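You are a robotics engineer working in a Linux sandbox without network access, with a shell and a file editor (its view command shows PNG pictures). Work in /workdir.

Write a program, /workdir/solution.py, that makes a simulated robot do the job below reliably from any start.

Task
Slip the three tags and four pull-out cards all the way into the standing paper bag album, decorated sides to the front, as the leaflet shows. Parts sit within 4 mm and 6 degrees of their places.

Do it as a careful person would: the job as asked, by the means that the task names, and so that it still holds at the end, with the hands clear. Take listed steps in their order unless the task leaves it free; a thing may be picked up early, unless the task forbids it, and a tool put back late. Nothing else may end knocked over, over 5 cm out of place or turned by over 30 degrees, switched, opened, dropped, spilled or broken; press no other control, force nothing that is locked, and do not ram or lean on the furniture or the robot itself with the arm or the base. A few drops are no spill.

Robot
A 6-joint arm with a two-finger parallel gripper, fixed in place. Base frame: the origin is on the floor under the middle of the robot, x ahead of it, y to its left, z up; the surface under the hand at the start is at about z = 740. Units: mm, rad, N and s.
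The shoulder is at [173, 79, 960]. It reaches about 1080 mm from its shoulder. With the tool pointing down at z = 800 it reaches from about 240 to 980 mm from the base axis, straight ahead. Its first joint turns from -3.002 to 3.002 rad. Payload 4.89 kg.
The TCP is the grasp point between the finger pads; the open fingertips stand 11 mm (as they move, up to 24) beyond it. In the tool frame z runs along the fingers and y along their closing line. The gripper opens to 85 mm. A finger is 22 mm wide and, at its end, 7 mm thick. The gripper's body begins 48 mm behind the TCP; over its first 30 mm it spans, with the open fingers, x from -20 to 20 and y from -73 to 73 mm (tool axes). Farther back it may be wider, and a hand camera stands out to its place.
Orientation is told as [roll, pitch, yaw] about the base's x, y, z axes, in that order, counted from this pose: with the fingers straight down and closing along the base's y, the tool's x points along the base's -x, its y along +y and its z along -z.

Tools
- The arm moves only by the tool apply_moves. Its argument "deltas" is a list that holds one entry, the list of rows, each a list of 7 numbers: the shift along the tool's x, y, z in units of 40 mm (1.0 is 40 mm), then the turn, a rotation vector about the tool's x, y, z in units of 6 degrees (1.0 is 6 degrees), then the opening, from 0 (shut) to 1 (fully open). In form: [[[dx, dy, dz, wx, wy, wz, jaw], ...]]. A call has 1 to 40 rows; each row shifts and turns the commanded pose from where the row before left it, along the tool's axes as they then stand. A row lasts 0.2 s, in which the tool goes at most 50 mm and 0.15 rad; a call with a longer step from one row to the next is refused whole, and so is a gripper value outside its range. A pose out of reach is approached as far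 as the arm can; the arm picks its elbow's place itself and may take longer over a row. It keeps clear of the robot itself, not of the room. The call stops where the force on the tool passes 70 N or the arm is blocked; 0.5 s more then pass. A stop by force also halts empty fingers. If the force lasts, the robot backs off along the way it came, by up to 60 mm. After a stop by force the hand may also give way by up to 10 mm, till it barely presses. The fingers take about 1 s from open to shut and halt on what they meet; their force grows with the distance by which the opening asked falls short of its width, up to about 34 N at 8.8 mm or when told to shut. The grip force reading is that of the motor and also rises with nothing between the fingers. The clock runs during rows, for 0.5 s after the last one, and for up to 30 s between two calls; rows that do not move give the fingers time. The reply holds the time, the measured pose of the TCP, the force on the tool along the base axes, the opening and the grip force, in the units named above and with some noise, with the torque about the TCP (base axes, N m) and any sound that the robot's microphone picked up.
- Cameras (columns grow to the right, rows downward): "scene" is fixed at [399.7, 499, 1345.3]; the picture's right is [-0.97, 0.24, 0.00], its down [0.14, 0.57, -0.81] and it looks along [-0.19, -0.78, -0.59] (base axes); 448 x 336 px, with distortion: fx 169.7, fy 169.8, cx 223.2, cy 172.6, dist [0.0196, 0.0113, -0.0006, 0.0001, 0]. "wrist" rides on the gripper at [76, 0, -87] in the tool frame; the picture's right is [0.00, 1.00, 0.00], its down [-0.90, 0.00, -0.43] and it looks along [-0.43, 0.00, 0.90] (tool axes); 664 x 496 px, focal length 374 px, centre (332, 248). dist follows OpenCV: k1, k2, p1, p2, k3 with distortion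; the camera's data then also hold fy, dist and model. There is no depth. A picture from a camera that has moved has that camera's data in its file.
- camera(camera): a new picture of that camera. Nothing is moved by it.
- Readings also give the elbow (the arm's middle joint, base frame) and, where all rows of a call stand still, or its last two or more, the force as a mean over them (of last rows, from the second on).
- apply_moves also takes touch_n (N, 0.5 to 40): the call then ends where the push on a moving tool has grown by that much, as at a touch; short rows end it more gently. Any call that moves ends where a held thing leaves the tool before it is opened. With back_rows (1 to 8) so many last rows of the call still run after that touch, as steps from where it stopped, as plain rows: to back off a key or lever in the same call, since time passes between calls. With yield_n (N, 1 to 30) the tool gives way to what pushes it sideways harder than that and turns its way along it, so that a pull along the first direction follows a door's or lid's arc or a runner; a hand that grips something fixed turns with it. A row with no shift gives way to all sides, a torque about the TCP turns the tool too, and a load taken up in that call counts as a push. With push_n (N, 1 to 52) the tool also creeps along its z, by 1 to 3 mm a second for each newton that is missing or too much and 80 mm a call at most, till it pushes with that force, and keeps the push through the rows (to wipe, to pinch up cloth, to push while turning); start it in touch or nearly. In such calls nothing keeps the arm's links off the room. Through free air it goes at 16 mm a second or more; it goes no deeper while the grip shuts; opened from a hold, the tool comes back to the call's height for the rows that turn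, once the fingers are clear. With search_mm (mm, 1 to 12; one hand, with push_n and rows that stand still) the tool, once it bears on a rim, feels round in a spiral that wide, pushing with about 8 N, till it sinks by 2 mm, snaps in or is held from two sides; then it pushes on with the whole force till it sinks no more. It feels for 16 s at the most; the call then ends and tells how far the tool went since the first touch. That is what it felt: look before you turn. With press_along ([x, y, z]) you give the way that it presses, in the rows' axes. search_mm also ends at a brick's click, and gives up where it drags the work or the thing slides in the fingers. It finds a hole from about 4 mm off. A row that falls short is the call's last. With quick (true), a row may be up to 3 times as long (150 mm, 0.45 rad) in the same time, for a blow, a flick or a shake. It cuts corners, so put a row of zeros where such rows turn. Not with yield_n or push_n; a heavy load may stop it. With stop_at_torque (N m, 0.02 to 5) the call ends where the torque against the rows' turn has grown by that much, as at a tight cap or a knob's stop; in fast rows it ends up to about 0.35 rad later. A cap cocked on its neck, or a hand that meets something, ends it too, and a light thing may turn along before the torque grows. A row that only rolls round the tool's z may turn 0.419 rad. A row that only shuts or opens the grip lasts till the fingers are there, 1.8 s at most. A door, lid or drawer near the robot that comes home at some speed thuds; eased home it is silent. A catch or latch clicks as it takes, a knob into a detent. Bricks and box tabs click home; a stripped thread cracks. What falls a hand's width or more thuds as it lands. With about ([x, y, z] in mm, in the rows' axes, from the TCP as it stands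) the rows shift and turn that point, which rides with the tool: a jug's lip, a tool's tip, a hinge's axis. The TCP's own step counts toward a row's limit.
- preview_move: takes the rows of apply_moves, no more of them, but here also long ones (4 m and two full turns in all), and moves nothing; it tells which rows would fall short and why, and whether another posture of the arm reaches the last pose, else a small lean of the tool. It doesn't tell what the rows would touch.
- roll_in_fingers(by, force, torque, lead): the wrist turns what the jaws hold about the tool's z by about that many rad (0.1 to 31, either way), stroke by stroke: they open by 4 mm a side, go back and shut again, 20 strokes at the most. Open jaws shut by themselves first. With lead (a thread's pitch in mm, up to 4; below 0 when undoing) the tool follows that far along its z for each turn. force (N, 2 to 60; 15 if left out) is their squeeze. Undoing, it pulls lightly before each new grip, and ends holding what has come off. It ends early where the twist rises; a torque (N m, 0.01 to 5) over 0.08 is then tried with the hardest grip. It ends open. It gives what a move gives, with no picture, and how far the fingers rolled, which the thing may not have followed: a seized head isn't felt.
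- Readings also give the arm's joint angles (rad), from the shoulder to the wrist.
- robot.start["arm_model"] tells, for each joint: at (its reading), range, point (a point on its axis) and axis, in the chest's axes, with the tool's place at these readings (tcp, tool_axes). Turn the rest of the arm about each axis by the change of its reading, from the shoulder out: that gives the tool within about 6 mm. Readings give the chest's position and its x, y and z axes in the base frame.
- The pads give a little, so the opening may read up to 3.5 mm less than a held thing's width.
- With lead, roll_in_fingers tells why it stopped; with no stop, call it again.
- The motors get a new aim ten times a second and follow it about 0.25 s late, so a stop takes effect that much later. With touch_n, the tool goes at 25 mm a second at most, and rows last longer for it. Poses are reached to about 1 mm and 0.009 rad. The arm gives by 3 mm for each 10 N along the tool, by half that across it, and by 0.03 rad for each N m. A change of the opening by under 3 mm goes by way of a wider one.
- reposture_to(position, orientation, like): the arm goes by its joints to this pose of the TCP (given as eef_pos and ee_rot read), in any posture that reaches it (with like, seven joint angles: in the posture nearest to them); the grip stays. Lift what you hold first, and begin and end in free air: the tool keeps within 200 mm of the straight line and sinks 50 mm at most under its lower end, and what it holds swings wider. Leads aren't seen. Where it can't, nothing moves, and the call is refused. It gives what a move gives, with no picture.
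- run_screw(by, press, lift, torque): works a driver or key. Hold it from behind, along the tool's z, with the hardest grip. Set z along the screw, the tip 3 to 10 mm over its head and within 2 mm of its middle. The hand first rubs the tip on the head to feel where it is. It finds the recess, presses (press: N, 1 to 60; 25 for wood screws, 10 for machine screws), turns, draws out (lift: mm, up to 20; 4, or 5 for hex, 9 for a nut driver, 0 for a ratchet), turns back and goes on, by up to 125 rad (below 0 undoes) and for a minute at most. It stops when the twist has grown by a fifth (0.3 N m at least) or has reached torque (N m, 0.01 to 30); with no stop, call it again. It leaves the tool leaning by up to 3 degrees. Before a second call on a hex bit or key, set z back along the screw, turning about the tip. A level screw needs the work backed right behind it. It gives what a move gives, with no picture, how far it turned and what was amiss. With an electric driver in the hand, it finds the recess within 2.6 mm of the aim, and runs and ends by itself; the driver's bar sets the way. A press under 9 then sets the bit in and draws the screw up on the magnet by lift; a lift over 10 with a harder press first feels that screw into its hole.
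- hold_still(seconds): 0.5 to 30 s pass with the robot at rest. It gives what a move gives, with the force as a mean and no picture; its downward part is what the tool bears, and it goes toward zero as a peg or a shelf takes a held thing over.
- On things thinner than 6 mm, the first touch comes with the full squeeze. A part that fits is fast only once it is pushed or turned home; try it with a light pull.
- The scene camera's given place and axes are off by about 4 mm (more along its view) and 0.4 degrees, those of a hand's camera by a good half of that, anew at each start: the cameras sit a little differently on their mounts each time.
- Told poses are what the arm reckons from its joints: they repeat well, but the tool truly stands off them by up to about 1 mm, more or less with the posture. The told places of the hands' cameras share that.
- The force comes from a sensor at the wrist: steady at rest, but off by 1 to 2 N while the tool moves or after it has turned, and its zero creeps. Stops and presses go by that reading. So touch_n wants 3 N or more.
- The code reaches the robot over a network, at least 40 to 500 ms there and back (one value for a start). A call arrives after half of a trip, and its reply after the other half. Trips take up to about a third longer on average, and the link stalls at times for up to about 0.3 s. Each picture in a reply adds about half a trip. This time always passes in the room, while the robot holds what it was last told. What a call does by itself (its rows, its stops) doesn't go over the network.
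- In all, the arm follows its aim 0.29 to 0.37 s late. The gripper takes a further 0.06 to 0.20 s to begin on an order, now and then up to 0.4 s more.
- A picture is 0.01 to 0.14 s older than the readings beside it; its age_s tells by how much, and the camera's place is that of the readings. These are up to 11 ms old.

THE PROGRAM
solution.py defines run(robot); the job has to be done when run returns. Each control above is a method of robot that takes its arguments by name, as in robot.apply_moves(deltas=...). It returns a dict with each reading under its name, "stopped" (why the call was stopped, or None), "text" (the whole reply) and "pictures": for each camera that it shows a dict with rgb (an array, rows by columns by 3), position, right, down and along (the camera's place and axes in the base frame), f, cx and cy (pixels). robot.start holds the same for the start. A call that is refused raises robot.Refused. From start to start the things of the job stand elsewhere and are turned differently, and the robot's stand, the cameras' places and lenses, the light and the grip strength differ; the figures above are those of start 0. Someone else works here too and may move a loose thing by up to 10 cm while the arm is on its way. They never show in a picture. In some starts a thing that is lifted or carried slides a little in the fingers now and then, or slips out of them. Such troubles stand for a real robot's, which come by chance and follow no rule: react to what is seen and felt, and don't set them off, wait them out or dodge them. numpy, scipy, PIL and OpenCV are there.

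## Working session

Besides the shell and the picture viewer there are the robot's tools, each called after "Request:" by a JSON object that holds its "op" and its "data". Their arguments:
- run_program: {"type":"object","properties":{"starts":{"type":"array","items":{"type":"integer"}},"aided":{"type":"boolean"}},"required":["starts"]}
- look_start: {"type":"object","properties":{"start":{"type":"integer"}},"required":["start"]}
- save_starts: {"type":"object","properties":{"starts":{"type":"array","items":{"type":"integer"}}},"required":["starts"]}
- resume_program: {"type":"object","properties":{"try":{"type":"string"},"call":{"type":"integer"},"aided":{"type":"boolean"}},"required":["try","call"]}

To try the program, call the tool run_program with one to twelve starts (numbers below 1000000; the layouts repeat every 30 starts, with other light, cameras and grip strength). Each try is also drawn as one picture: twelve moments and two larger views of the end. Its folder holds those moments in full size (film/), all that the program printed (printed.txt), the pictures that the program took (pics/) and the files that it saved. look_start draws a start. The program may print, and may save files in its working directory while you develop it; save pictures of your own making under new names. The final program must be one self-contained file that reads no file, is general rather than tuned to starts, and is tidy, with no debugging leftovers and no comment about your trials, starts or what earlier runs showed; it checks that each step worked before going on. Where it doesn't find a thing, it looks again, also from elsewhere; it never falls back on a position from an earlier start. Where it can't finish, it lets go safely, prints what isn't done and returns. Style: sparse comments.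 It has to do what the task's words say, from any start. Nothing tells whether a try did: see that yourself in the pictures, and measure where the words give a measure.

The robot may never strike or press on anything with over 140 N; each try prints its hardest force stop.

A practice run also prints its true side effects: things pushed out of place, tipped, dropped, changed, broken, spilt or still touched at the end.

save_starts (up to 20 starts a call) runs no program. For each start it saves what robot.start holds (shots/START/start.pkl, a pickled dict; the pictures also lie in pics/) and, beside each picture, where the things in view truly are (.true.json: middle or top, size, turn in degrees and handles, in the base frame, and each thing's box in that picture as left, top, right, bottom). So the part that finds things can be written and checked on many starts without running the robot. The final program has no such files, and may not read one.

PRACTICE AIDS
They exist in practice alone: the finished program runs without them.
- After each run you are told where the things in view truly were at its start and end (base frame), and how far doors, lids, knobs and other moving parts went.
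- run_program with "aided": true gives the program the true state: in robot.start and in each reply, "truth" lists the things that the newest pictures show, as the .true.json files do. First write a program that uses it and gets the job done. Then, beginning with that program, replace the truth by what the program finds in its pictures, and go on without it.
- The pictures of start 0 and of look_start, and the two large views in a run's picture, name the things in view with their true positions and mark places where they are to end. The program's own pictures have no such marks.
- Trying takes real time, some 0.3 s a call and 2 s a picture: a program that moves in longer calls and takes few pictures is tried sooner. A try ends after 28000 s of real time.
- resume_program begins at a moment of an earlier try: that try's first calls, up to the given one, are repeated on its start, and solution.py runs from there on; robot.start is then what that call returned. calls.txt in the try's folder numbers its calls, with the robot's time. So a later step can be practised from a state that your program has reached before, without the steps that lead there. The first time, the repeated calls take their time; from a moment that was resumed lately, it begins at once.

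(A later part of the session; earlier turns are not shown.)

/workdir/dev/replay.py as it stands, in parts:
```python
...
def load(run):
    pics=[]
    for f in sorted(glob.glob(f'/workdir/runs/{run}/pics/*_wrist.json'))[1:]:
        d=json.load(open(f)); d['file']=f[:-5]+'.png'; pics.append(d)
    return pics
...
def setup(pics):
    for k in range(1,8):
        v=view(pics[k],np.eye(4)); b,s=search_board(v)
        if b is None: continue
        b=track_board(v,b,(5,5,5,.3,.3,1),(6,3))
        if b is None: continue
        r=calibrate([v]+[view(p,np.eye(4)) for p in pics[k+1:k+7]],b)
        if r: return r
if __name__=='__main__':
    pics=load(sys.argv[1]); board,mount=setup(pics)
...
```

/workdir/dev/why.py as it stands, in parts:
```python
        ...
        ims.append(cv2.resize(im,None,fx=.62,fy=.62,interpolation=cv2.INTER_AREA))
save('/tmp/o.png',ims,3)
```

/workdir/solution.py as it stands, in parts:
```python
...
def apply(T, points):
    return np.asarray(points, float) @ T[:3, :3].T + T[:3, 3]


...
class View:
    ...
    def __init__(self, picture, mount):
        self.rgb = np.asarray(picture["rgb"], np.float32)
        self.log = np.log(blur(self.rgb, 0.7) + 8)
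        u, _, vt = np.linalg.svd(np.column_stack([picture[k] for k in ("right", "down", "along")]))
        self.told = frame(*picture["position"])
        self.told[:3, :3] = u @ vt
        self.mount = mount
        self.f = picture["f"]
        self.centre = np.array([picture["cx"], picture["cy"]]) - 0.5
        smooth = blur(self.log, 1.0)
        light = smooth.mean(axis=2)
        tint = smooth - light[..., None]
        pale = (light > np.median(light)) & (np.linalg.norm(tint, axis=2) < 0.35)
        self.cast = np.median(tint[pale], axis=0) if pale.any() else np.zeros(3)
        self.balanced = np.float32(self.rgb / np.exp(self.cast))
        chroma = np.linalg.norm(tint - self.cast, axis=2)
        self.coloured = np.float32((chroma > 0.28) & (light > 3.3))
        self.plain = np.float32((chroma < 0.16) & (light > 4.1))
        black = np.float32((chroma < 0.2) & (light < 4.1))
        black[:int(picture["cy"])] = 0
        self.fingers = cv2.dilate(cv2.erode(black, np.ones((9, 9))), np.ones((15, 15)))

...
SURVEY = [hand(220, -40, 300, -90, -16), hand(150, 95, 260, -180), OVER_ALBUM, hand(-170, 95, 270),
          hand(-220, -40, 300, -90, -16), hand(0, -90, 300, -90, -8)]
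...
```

Request:
{"op": "run_program", "data": {"starts": [203,204,205,206,207,208,209,210,211,212,213,214]}}

```text
start 203: the program ran to its end; ended at 390 s after 218 calls; force stops 0; side effects: none; picture: runs/035_start203/film.png
truly, at the start (base frame, mm): floral pull-out middle [661.0, 205.0, 823.0], turned -90.0 degrees; fern pull-out middle [525.0, 205.0, 823.0], turned -90.0 degrees; dotted pull-out middle [729.0, 205.0, 823.0], turned -90.0 degrees; striped pull-out middle [593.0, 205.0, 823.0], turned -90.0 degrees; lace bookmark middle [533.0, -335.0, 810.0], turned -90.0 degrees; daisy bookmark middle [684.0, -335.0, 810.0], turned -90.0 degrees; button bookmark middle [609.0, -335.0, 810.0], turned -90.0 degrees; zigzag bag album middle [683.0, -70.0, 816.0], turned -90.0 degrees; pocket project board middle [630.0, -70.0, 759.0], turned -90.0 degrees
truly, at the end (base frame, mm): floral pull-out middle [685.0, 79.0, 827.0], turned -72.0 degrees; fern pull-out middle [684.0, -19.0, 827.0], turned -108.0 degrees; dotted pull-out middle [685.0, -121.0, 827.0], turned -72.0 degrees; striped pull-out middle [685.0, -218.0, 827.0], turned -108.0 degrees; lace bookmark middle [672.0, 97.0, 842.0], turned -72.0 degrees; daisy bookmark middle [684.0, 1.0, 842.0], turned -108.0 degrees; button bookmark middle [672.0, -102.0, 842.0], turned -72.0 degrees; zigzag bag album middle [683.0, -69.0, 816.0], turned -90.0 degrees; pocket project board middle [630.0, -70.0, 759.0], turned -90.0 degrees
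All tags and cards are in the album.

start 204: the program ran to its end; ended at 392 s after 221 calls; force stops 0; side effects: none; picture: runs/035_start204/film.png
truly, at the start (base frame, mm): floral pull-out middle [711.0, 205.0, 823.0], turned -90.0 degrees; fern pull-out middle [575.0, 205.0, 823.0], turned -90.0 degrees; dotted pull-out middle [779.0, 205.0, 823.0], turned -90.0 degrees; striped pull-out middle [643.0, 205.0, 823.0], turned -90.0 degrees; lace bookmark middle [583.0, -335.0, 810.0], turned -90.0 degrees; daisy bookmark middle [733.0, -335.0, 810.0], turned -90.0 degrees; button bookmark middle [659.0, -335.0, 810.0], turned -90.0 degrees; cloth middle [674.0, 433.0, 746.0], its own corners [[536.0, 535.0, 743.0], [535.0, 328.0, 745.0], [825.0, 353.0, 741.0], [812.0, 491.0, 741.0]], 59% lying open; zigzag bag album middle [733.0, -70.0, 816.0], turned -90.0 degrees
truly, at the end (base frame, mm): floral pull-out middle [736.0, 80.0, 827.0], turned -72.0 degrees; fern pull-out middle [735.0, -21.0, 827.0], turned -109.0 degrees; dotted pull-out middle [735.0, -120.0, 827.0], turned -72.0 degrees; striped pull-out middle [736.0, -218.0, 827.0], turned -108.0 degrees; lace bookmark middle [723.0, 95.0, 842.0], turned -73.0 degrees; daisy bookmark middle [735.0, 0.0, 842.0], turned -108.0 degrees; button bookmark middle [722.0, -104.0, 842.0], turned -72.0 degrees; zigzag bag album middle [733.0, -70.0, 816.0], turned -90.0 degrees; pocket project board middle [680.0, -70.0, 759.0], turned -90.0 degrees
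All tags and cards are in the album.

start 205: the program ran to its end; ended at 401 s after 219 calls; force stops 0; side effects: none; picture: runs/035_start205/film.png
truly, at the start (base frame, mm): floral pull-out middle [661.0, 205.0, 823.0], turned -90.0 degrees; fern pull-out middle [525.0, 205.0, 823.0], turned -90.0 degrees; dotted pull-out middle [729.0, 205.0, 823.0], turned -90.0 degrees; striped pull-out middle [593.0, 205.0, 823.0], turned -90.0 degrees; lace bookmark middle [533.0, -335.0, 810.0], turned -90.0 degrees; daisy bookmark middle [684.0, -335.0, 810.0], turned -90.0 degrees; button bookmark middle [609.0, -335.0, 810.0], turned -90.0 degrees
truly, at the end (base frame, mm): floral pull-out middle [686.0, 78.0, 827.0], turned -72.0 degrees; fern pull-out middle [685.0, -20.0, 827.0], turned -108.0 degrees; dotted pull-out middle [686.0, -121.0, 827.0], turned -72.0 degrees; striped pull-out middle [685.0, -218.0, 827.0], turned -108.0 degrees; lace bookmark middle [672.0, 95.0, 842.0], turned -72.0 degrees; daisy bookmark middle [684.0, 1.0, 842.0], turned -108.0 degrees; button bookmark middle [672.0, -103.0, 842.0], turned -72.0 degrees; zigzag bag album middle [683.0, -70.0, 816.0], turned -90.0 degrees; pocket project board middle [630.0, -70.0, 759.0], turned -90.0 degrees
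All tags and cards are in the album.

start 206: the program ran to its end; ended at 438 s after 220 calls; force stops 0; side effects: none; picture: runs/035_start206/film.png
truly, at the start (base frame, mm): floral pull-out middle [761.0, 305.0, 823.0], turned -90.0 degrees; fern pull-out middle [625.0, 305.0, 823.0], turned -90.0 degrees; dotted pull-out middle [829.0, 305.0, 823.0], turned -90.0 degrees; striped pull-out middle [693.0, 305.0, 823.0], turned -90.0 degrees; lace bookmark middle [633.0, -235.0, 810.0], turned -90.0 degrees; daisy bookmark middle [784.0, -235.0, 810.0], turned -90.0 degrees; button bookmark middle [709.0, -235.0, 810.0], turned -90.0 degrees
truly, at the end (base frame, mm): floral pull-out middle [785.0, 180.0, 827.0], turned -72.0 degrees; fern pull-out middle [785.0, 79.0, 827.0], turned -108.0 degrees; dotted pull-out middle [786.0, -19.0, 827.0], turned -72.0 degrees; striped pull-out middle [784.0, -120.0, 827.0], turned -108.0 degrees; lace bookmark middle [772.0, 196.0, 842.0], turned -72.0 degrees; daisy bookmark middle [784.0, 101.0, 842.0], turned -108.0 degrees; button bookmark middle [773.0, -3.0, 842.0], turned -72.0 degrees; zigzag bag album middle [783.0, 31.0, 816.0], turned -90.0 degrees; pocket project board middle [730.0, 30.0, 759.0], turned -90.0 degrees
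All tags and cards are in the album.

start 207: the program ran to its end; ended at 829 s after 399 calls; force stops 0; side effects: none; picture: runs/035_start207/film.png
truly, at the start (base frame, mm): floral pull-out middle [661.0, 305.0, 823.0], turned -90.0 degrees; fern pull-out middle [525.0, 305.0, 823.0], turned -90.0 degrees; dotted pull-out middle [729.0, 305.0, 823.0], turned -90.0 degrees; striped pull-out middle [593.0, 305.0, 823.0], turned -90.0 degrees; lace bookmark middle [533.0, -235.0, 810.0], turned -90.0 degrees; daisy bookmark middle [684.0, -235.0, 810.0], turned -90.0 degrees; button bookmark middle [609.0, -235.0, 810.0], turned -90.0 degrees; zigzag bag album middle [683.0, 30.0, 816.0], turned -90.0 degrees; pocket project board middle [630.0, 30.0, 759.0], turned -90.0 degrees
truly, at the end (base frame, mm): floral pull-out middle [686.0, 178.0, 827.0], turned -72.0 degrees; fern pull-out middle [685.0, 80.0, 827.0], turned -109.0 degrees; dotted pull-out middle [685.0, -20.0, 827.0], turned -72.0 degrees; striped pull-out middle [684.0, -120.0, 827.0], turned -108.0 degrees; lace bookmark middle [673.0, 195.0, 842.0], turned -72.0 degrees; daisy bookmark middle [686.0, 100.0, 842.0], turned -108.0 degrees; button bookmark middle [673.0, -3.0, 842.0], turned -72.0 degrees; zigzag bag album middle [683.0, 30.0, 816.0], turned -90.0 degrees; pocket project board middle [630.0, 30.0, 759.0], turned -90.0 degrees
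All tags and cards are in the album.

start 208: the program ran to its end; ended at 456 s after 236 calls; force stops 0; side effects: none; picture: runs/035_start208/film.png
truly, at the start (base frame, mm): floral pull-out middle [661.0, 155.0, 823.0], turned -90.0 degrees; fern pull-out middle [525.0, 155.0, 823.0], turned -90.0 degrees; dotted pull-out middle [729.0, 155.0, 823.0], turned -90.0 degrees; striped pull-out middle [593.0, 155.0, 823.0], turned -90.0 degrees; lace bookmark middle [533.0, -385.0, 810.0], turned -90.0 degrees; daisy bookmark middle [684.0, -385.0, 810.0], turned -90.0 degrees; button bookmark middle [609.0, -385.0, 810.0], turned -90.0 degrees; zigzag bag album middle [683.0, -120.0, 816.0], turned -90.0 degrees; pocket project board middle [630.0, -120.0, 759.0], turned -90.0 degrees; album pocket leaflet middle [922.0, -120.0, 873.0], turned -90.0 degrees
truly, at the end (base frame, mm): floral pull-out middle [685.0, 28.0, 827.0], turned -72.0 degrees; fern pull-out middle [685.0, -71.0, 827.0], turned -108.0 degrees; dotted pull-out middle [685.0, -169.0, 827.0], turned -72.0 degrees; striped pull-out middle [685.0, -270.0, 827.0], turned -108.0 degrees; lace bookmark middle [672.0, 44.0, 842.0], turned -72.0 degrees; daisy bookmark middle [685.0, -49.0, 842.0], turned -108.0 degrees; button bookmark middle [673.0, -153.0, 842.0], turned -72.0 degrees; zigzag bag album middle [683.0, -120.0, 816.0], turned -90.0 degrees; pocket project board middle [630.0, -120.0, 759.0], turned -90.0 degrees
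All tags and cards are in the album.

start 209: the program ran to its end; ended at 879 s after 376 calls; force stops 0; side effects: none; picture: runs/035_start209/film.png
truly, at the start (base frame, mm): floral pull-out middle [661.0, 205.0, 823.0], turned -90.0 degrees; fern pull-out middle [525.0, 205.0, 823.0], turned -90.0 degrees; dotted pull-out middle [729.0, 205.0, 823.0], turned -90.0 degrees; striped pull-out middle [593.0, 205.0, 823.0], turned -90.0 degrees; lace bookmark middle [533.0, -335.0, 810.0], turned -90.0 degrees; daisy bookmark middle [684.0, -335.0, 810.0], turned -90.0 degrees; button bookmark middle [609.0, -335.0, 810.0], turned -90.0 degrees; zigzag bag album middle [683.0, -70.0, 816.0], turned -90.0 degrees; pocket project board middle [630.0, -70.0, 759.0], turned -90.0 degrees
truly, at the end (base frame, mm): floral pull-out middle [685.0, 81.0, 827.0], turned -71.0 degrees; fern pull-out middle [685.0, -19.0, 827.0], turned -107.0 degrees; dotted pull-out middle [685.0, -118.0, 827.0], turned -72.0 degrees; striped pull-out middle [685.0, -218.0, 827.0], turned -107.0 degrees; lace bookmark middle [672.0, 97.0, 842.0], turned -72.0 degrees; daisy bookmark middle [684.0, 2.0, 842.0], turned -108.0 degrees; button bookmark middle [672.0, -101.0, 842.0], turned -72.0 degrees; zigzag bag album middle [683.0, -68.0, 816.0], turned -90.0 degrees; pocket project board middle [630.0, -70.0, 759.0], turned -90.0 degrees
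All tags and cards are in the album.

start 210: the program ran to its end; ended at 386 s after 218 calls; force stops 0; side effects: none; picture: runs/035_start210/film.png
truly, at the start (base frame, mm): floral pull-out middle [661.0, 205.0, 823.0], turned -90.0 degrees; fern pull-out middle [525.0, 205.0, 823.0], turned -90.0 degrees; dotted pull-out middle [729.0, 205.0, 823.0], turned -90.0 degrees; striped pull-out middle [593.0, 205.0, 823.0], turned -90.0 degrees; lace bookmark middle [533.0, -335.0, 810.0], turned -90.0 degrees; daisy bookmark middle [684.0, -335.0, 810.0], turned -90.0 degrees; button bookmark middle [609.0, -335.0, 810.0], turned -90.0 degrees; zigzag bag album middle [683.0, -70.0, 816.0], turned -90.0 degrees; pocket project board middle [630.0, -70.0, 759.0], turned -90.0 degrees
truly, at the end (base frame, mm): floral pull-out middle [685.0, 78.0, 827.0], turned -72.0 degrees; fern pull-out middle [685.0, -22.0, 827.0], turned -108.0 degrees; dotted pull-out middle [686.0, -121.0, 827.0], turned -72.0 degrees; striped pull-out middle [685.0, -220.0, 827.0], turned -108.0 degrees; lace bookmark middle [674.0, 95.0, 842.0], turned -72.0 degrees; daisy bookmark middle [686.0, 0.0, 842.0], turned -108.0 degrees; button bookmark middle [672.0, -102.0, 842.0], turned -72.0 degrees; zigzag bag album middle [683.0, -70.0, 816.0], turned -90.0 degrees; pocket project board middle [630.0, -70.0, 759.0], turned -90.0 degrees
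All tags and cards are in the album.

start 211: the program ran to its end; ended at 386 s after 218 calls; force stops 0; side effects: none; picture: runs/035_start211/film.png
truly, at the start (base frame, mm): floral pull-out middle [661.0, 205.0, 823.0], turned -90.0 degrees; fern pull-out middle [525.0, 205.0, 823.0], turned -90.0 degrees; dotted pull-out middle [729.0, 205.0, 823.0], turned -90.0 degrees; striped pull-out middle [593.0, 205.0, 823.0], turned -90.0 degrees; lace bookmark middle [533.0, -335.0, 810.0], turned -90.0 degrees; daisy bookmark middle [683.0, -335.0, 810.0], turned -90.0 degrees; button bookmark middle [609.0, -335.0, 810.0], turned -90.0 degrees; zigzag bag album middle [683.0, -70.0, 816.0], turned -90.0 degrees
truly, at the end (base frame, mm): floral pull-out middle [685.0, 78.0, 827.0], turned -72.0 degrees; fern pull-out middle [685.0, -21.0, 827.0], turned -108.0 degrees; dotted pull-out middle [686.0, -120.0, 827.0], turned -72.0 degrees; striped pull-out middle [685.0, -220.0, 827.0], turned -108.0 degrees; lace bookmark middle [672.0, 96.0, 842.0], turned -72.0 degrees; daisy bookmark middle [685.0, 1.0, 842.0], turned -108.0 degrees; button bookmark middle [673.0, -103.0, 842.0], turned -72.0 degrees; zigzag bag album middle [683.0, -70.0, 816.0], turned -90.0 degrees; pocket project board middle [630.0, -70.0, 759.0], turned -90.0 degrees
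All tags and cards are in the album.

start 212: the program ran to its end; ended at 896 s after 428 calls; force stops 0; side effects: none; picture: runs/035_start212/film.png
truly, at the start (base frame, mm): floral pull-out middle [711.0, 155.0, 823.0], turned -90.0 degrees; fern pull-out middle [575.0, 155.0, 823.0], turned -90.0 degrees; dotted pull-out middle [779.0, 155.0, 823.0], turned -90.0 degrees; striped pull-out middle [643.0, 155.0, 823.0], turned -90.0 degrees; lace bookmark middle [583.0, -385.0, 810.0], turned -90.0 degrees; daisy bookmark middle [733.0, -385.0, 810.0], turned -90.0 degrees; button bookmark middle [659.0, -385.0, 810.0], turned -90.0 degrees; cloth middle [674.0, 383.0, 746.0], its own corners [[536.0, 485.0, 743.0], [535.0, 278.0, 745.0], [825.0, 303.0, 741.0], [812.0, 441.0, 741.0]], 59% lying open
truly, at the end (base frame, mm): floral pull-out middle [736.0, 28.0, 827.0], turned -72.0 degrees; fern pull-out middle [735.0, -70.0, 827.0], turned -108.0 degrees; dotted pull-out middle [735.0, -170.0, 827.0], turned -72.0 degrees; striped pull-out middle [734.0, -270.0, 827.0], turned -108.0 degrees; lace bookmark middle [722.0, 45.0, 842.0], turned -72.0 degrees; daisy bookmark middle [734.0, -50.0, 842.0], turned -108.0 degrees; button bookmark middle [723.0, -153.0, 842.0], turned -73.0 degrees; zigzag bag album middle [733.0, -120.0, 816.0], turned -90.0 degrees; pocket project board middle [680.0, -120.0, 759.0], turned -90.0 degrees
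All tags and cards are in the album.

start 213: the program ran to its end; ended at 434 s after 220 calls; force stops 0; side effects: none; picture: runs/035_start213/film.png
truly, at the start (base frame, mm): floral pull-out middle [661.0, 205.0, 823.0], turned -90.0 degrees; fern pull-out middle [525.0, 205.0, 823.0], turned -90.0 degrees; dotted pull-out middle [729.0, 205.0, 823.0], turned -90.0 degrees; striped pull-out middle [593.0, 205.0, 823.0], turned -90.0 degrees; lace bookmark middle [533.0, -335.0, 810.0], turned -90.0 degrees; daisy bookmark middle [683.0, -335.0, 810.0], turned -90.0 degrees; button bookmark middle [609.0, -335.0, 810.0], turned -90.0 degrees; cloth middle [624.0, 433.0, 746.0], its own corners [[486.0, 535.0, 743.0], [485.0, 328.0, 745.0], [775.0, 353.0, 741.0], [762.0, 491.0, 741.0]], 59% lying open
truly, at the end (base frame, mm): floral pull-out middle [686.0, 78.0, 827.0], turned -72.0 degrees; fern pull-out middle [684.0, -21.0, 827.0], turned -108.0 degrees; dotted pull-out middle [685.0, -119.0, 827.0], turned -72.0 degrees; striped pull-out middle [684.0, -220.0, 827.0], turned -108.0 degrees; lace bookmark middle [673.0, 96.0, 842.0], turned -72.0 degrees; daisy bookmark middle [685.0, 0.0, 842.0], turned -108.0 degrees; button bookmark middle [673.0, -104.0, 842.0], turned -72.0 degrees; zigzag bag album middle [683.0, -70.0, 816.0], turned -90.0 degrees; pocket project board middle [630.0, -70.0, 759.0], turned -90.0 degrees
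All tags and cards are in the album.

start 214: the program ran to its end; ended at 406 s after 219 calls; force stops 0; side effects: none; picture: runs/035_start214/film.png
truly, at the start (base frame, mm): floral pull-out middle [761.0, 155.0, 823.0], turned -90.0 degrees; fern pull-out middle [625.0, 155.0, 823.0], turned -90.0 degrees; dotted pull-out middle [829.0, 155.0, 823.0], turned -90.0 degrees; striped pull-out middle [693.0, 155.0, 823.0], turned -90.0 degrees; lace bookmark middle [633.0, -385.0, 810.0], turned -90.0 degrees; daisy bookmark middle [784.0, -385.0, 810.0], turned -90.0 degrees; button bookmark middle [709.0, -385.0, 810.0], turned -90.0 degrees
truly, at the end (base frame, mm): floral pull-out middle [786.0, 30.0, 827.0], turned -72.0 degrees; fern pull-out middle [786.0, -71.0, 827.0], turned -108.0 degrees; dotted pull-out middle [785.0, -169.0, 827.0], turned -72.0 degrees; striped pull-out middle [786.0, -269.0, 827.0], turned -108.0 degrees; lace bookmark middle [772.0, 46.0, 842.0], turned -72.0 degrees; daisy bookmark middle [785.0, -49.0, 842.0], turned -108.0 degrees; button bookmark middle [773.0, -153.0, 842.0], turned -73.0 degrees; zigzag bag album middle [783.0, -120.0, 816.0], turned -90.0 degrees; pocket project board middle [730.0, -120.0, 759.0], turned -90.0 degrees
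All tags and cards are in the album.
```

```bash
cd /workdir && cmp solution.py runs/035_start214/solution.py && echo same && wc -l solution.py && cat > /tmp/drops.py <<'E'
import sys
src=open('/workdir/dev/replay.py').read().split("if __name__")[0]; exec(src)
rows=[]
for s in range(203,215):
    run=f'035_start{s}'; pics=load(run); board,mount=setup(pics)
    cam=lambda p: apply(inv(board),p['position'])
    goal=apply(SURVEY[5],(76,0,-87)); prev=apply(SURVEY[4],(76,0,-87))
    hits=[n for n in range(8,len(pics)) if np.linalg.norm(cam(pics[n])-goal)<8 and np.linalg.norm(cam(pics[n-1])-prev)<8]
    print(run,'searches for a fallen part at pictures',hits)
    for n in hits:
        im=cv2.resize(cv2.imread(pics[n]['file']),(332,248)); cv2.putText(im,f'{s} #{n}',(4,18),0,0.6,(255,0,255),2); rows.append(im)
while len(rows)%5: rows.append(np.zeros_like(rows[0]))
cv2.imwrite('/tmp/o.png',np.vstack([np.hstack(rows[i:i+5]) for i in range(0,len(rows),5)]))
E
python3 /tmp/drops.py
```

```text
same
1349 solution.py
035_start203 searches for a fallen part at pictures []
035_start204 searches for a fallen part at pictures []
035_start205 searches for a fallen part at pictures []
035_start206 searches for a fallen part at pictures []
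035_start207 searches for a fallen part at pictures [40, 49, 58, 79, 88]
035_start208 searches for a fallen part at pictures []
035_start209 searches for a fallen part at pictures [31, 64, 73, 82]
035_start210 searches for a fallen part at pictures []
035_start211 searches for a fallen part at pictures []
035_start212 searches for a fallen part at pictures [29, 38, 47, 80, 89, 98]
035_start213 searches for a fallen part at pictures []
035_start214 searches for a fallen part at pictures []
```

View /workdir/runs/035_start209/film.png

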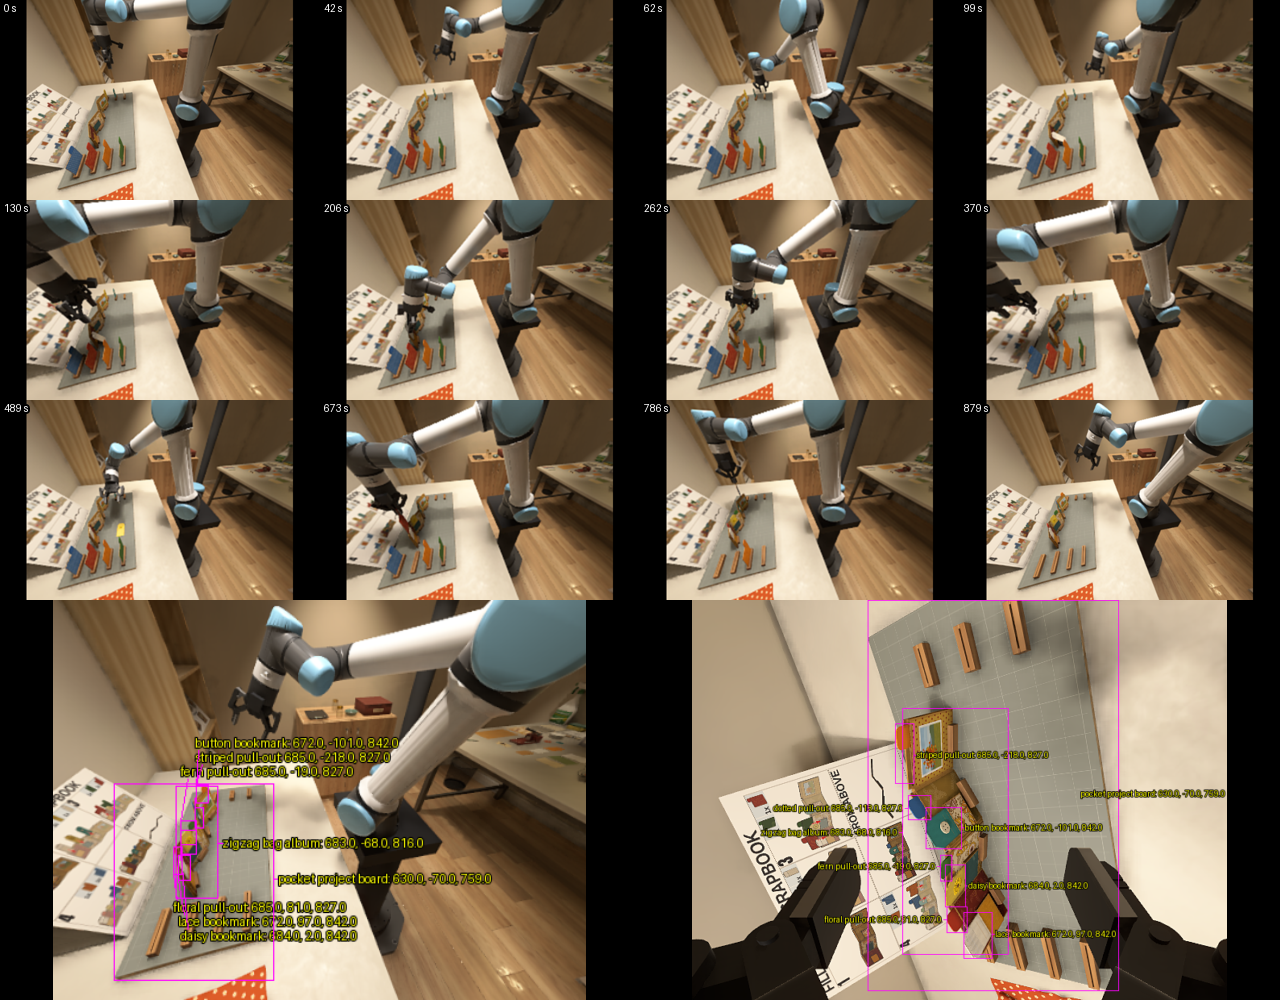

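View /tmp/o.png

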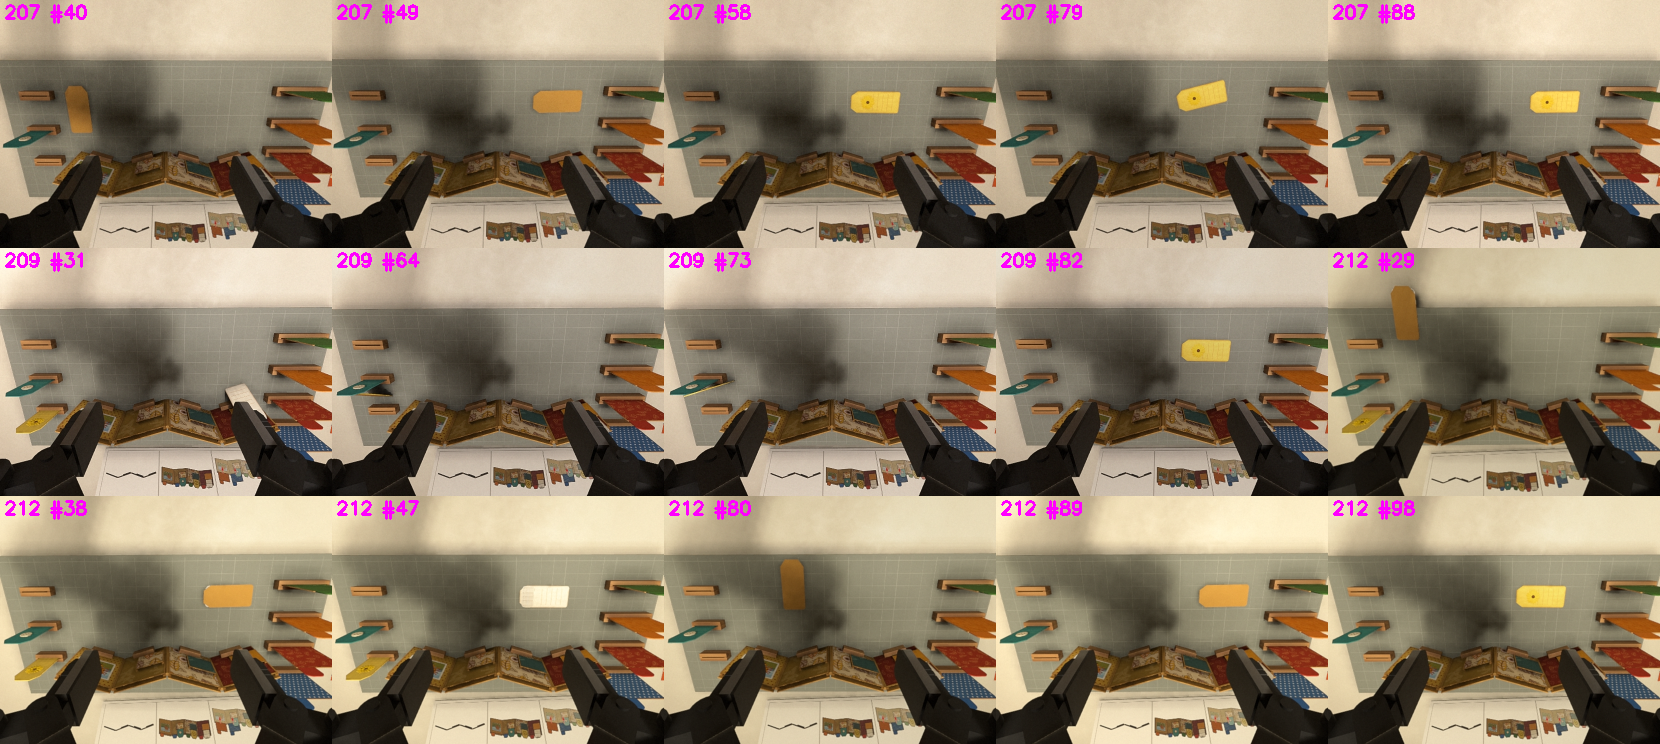

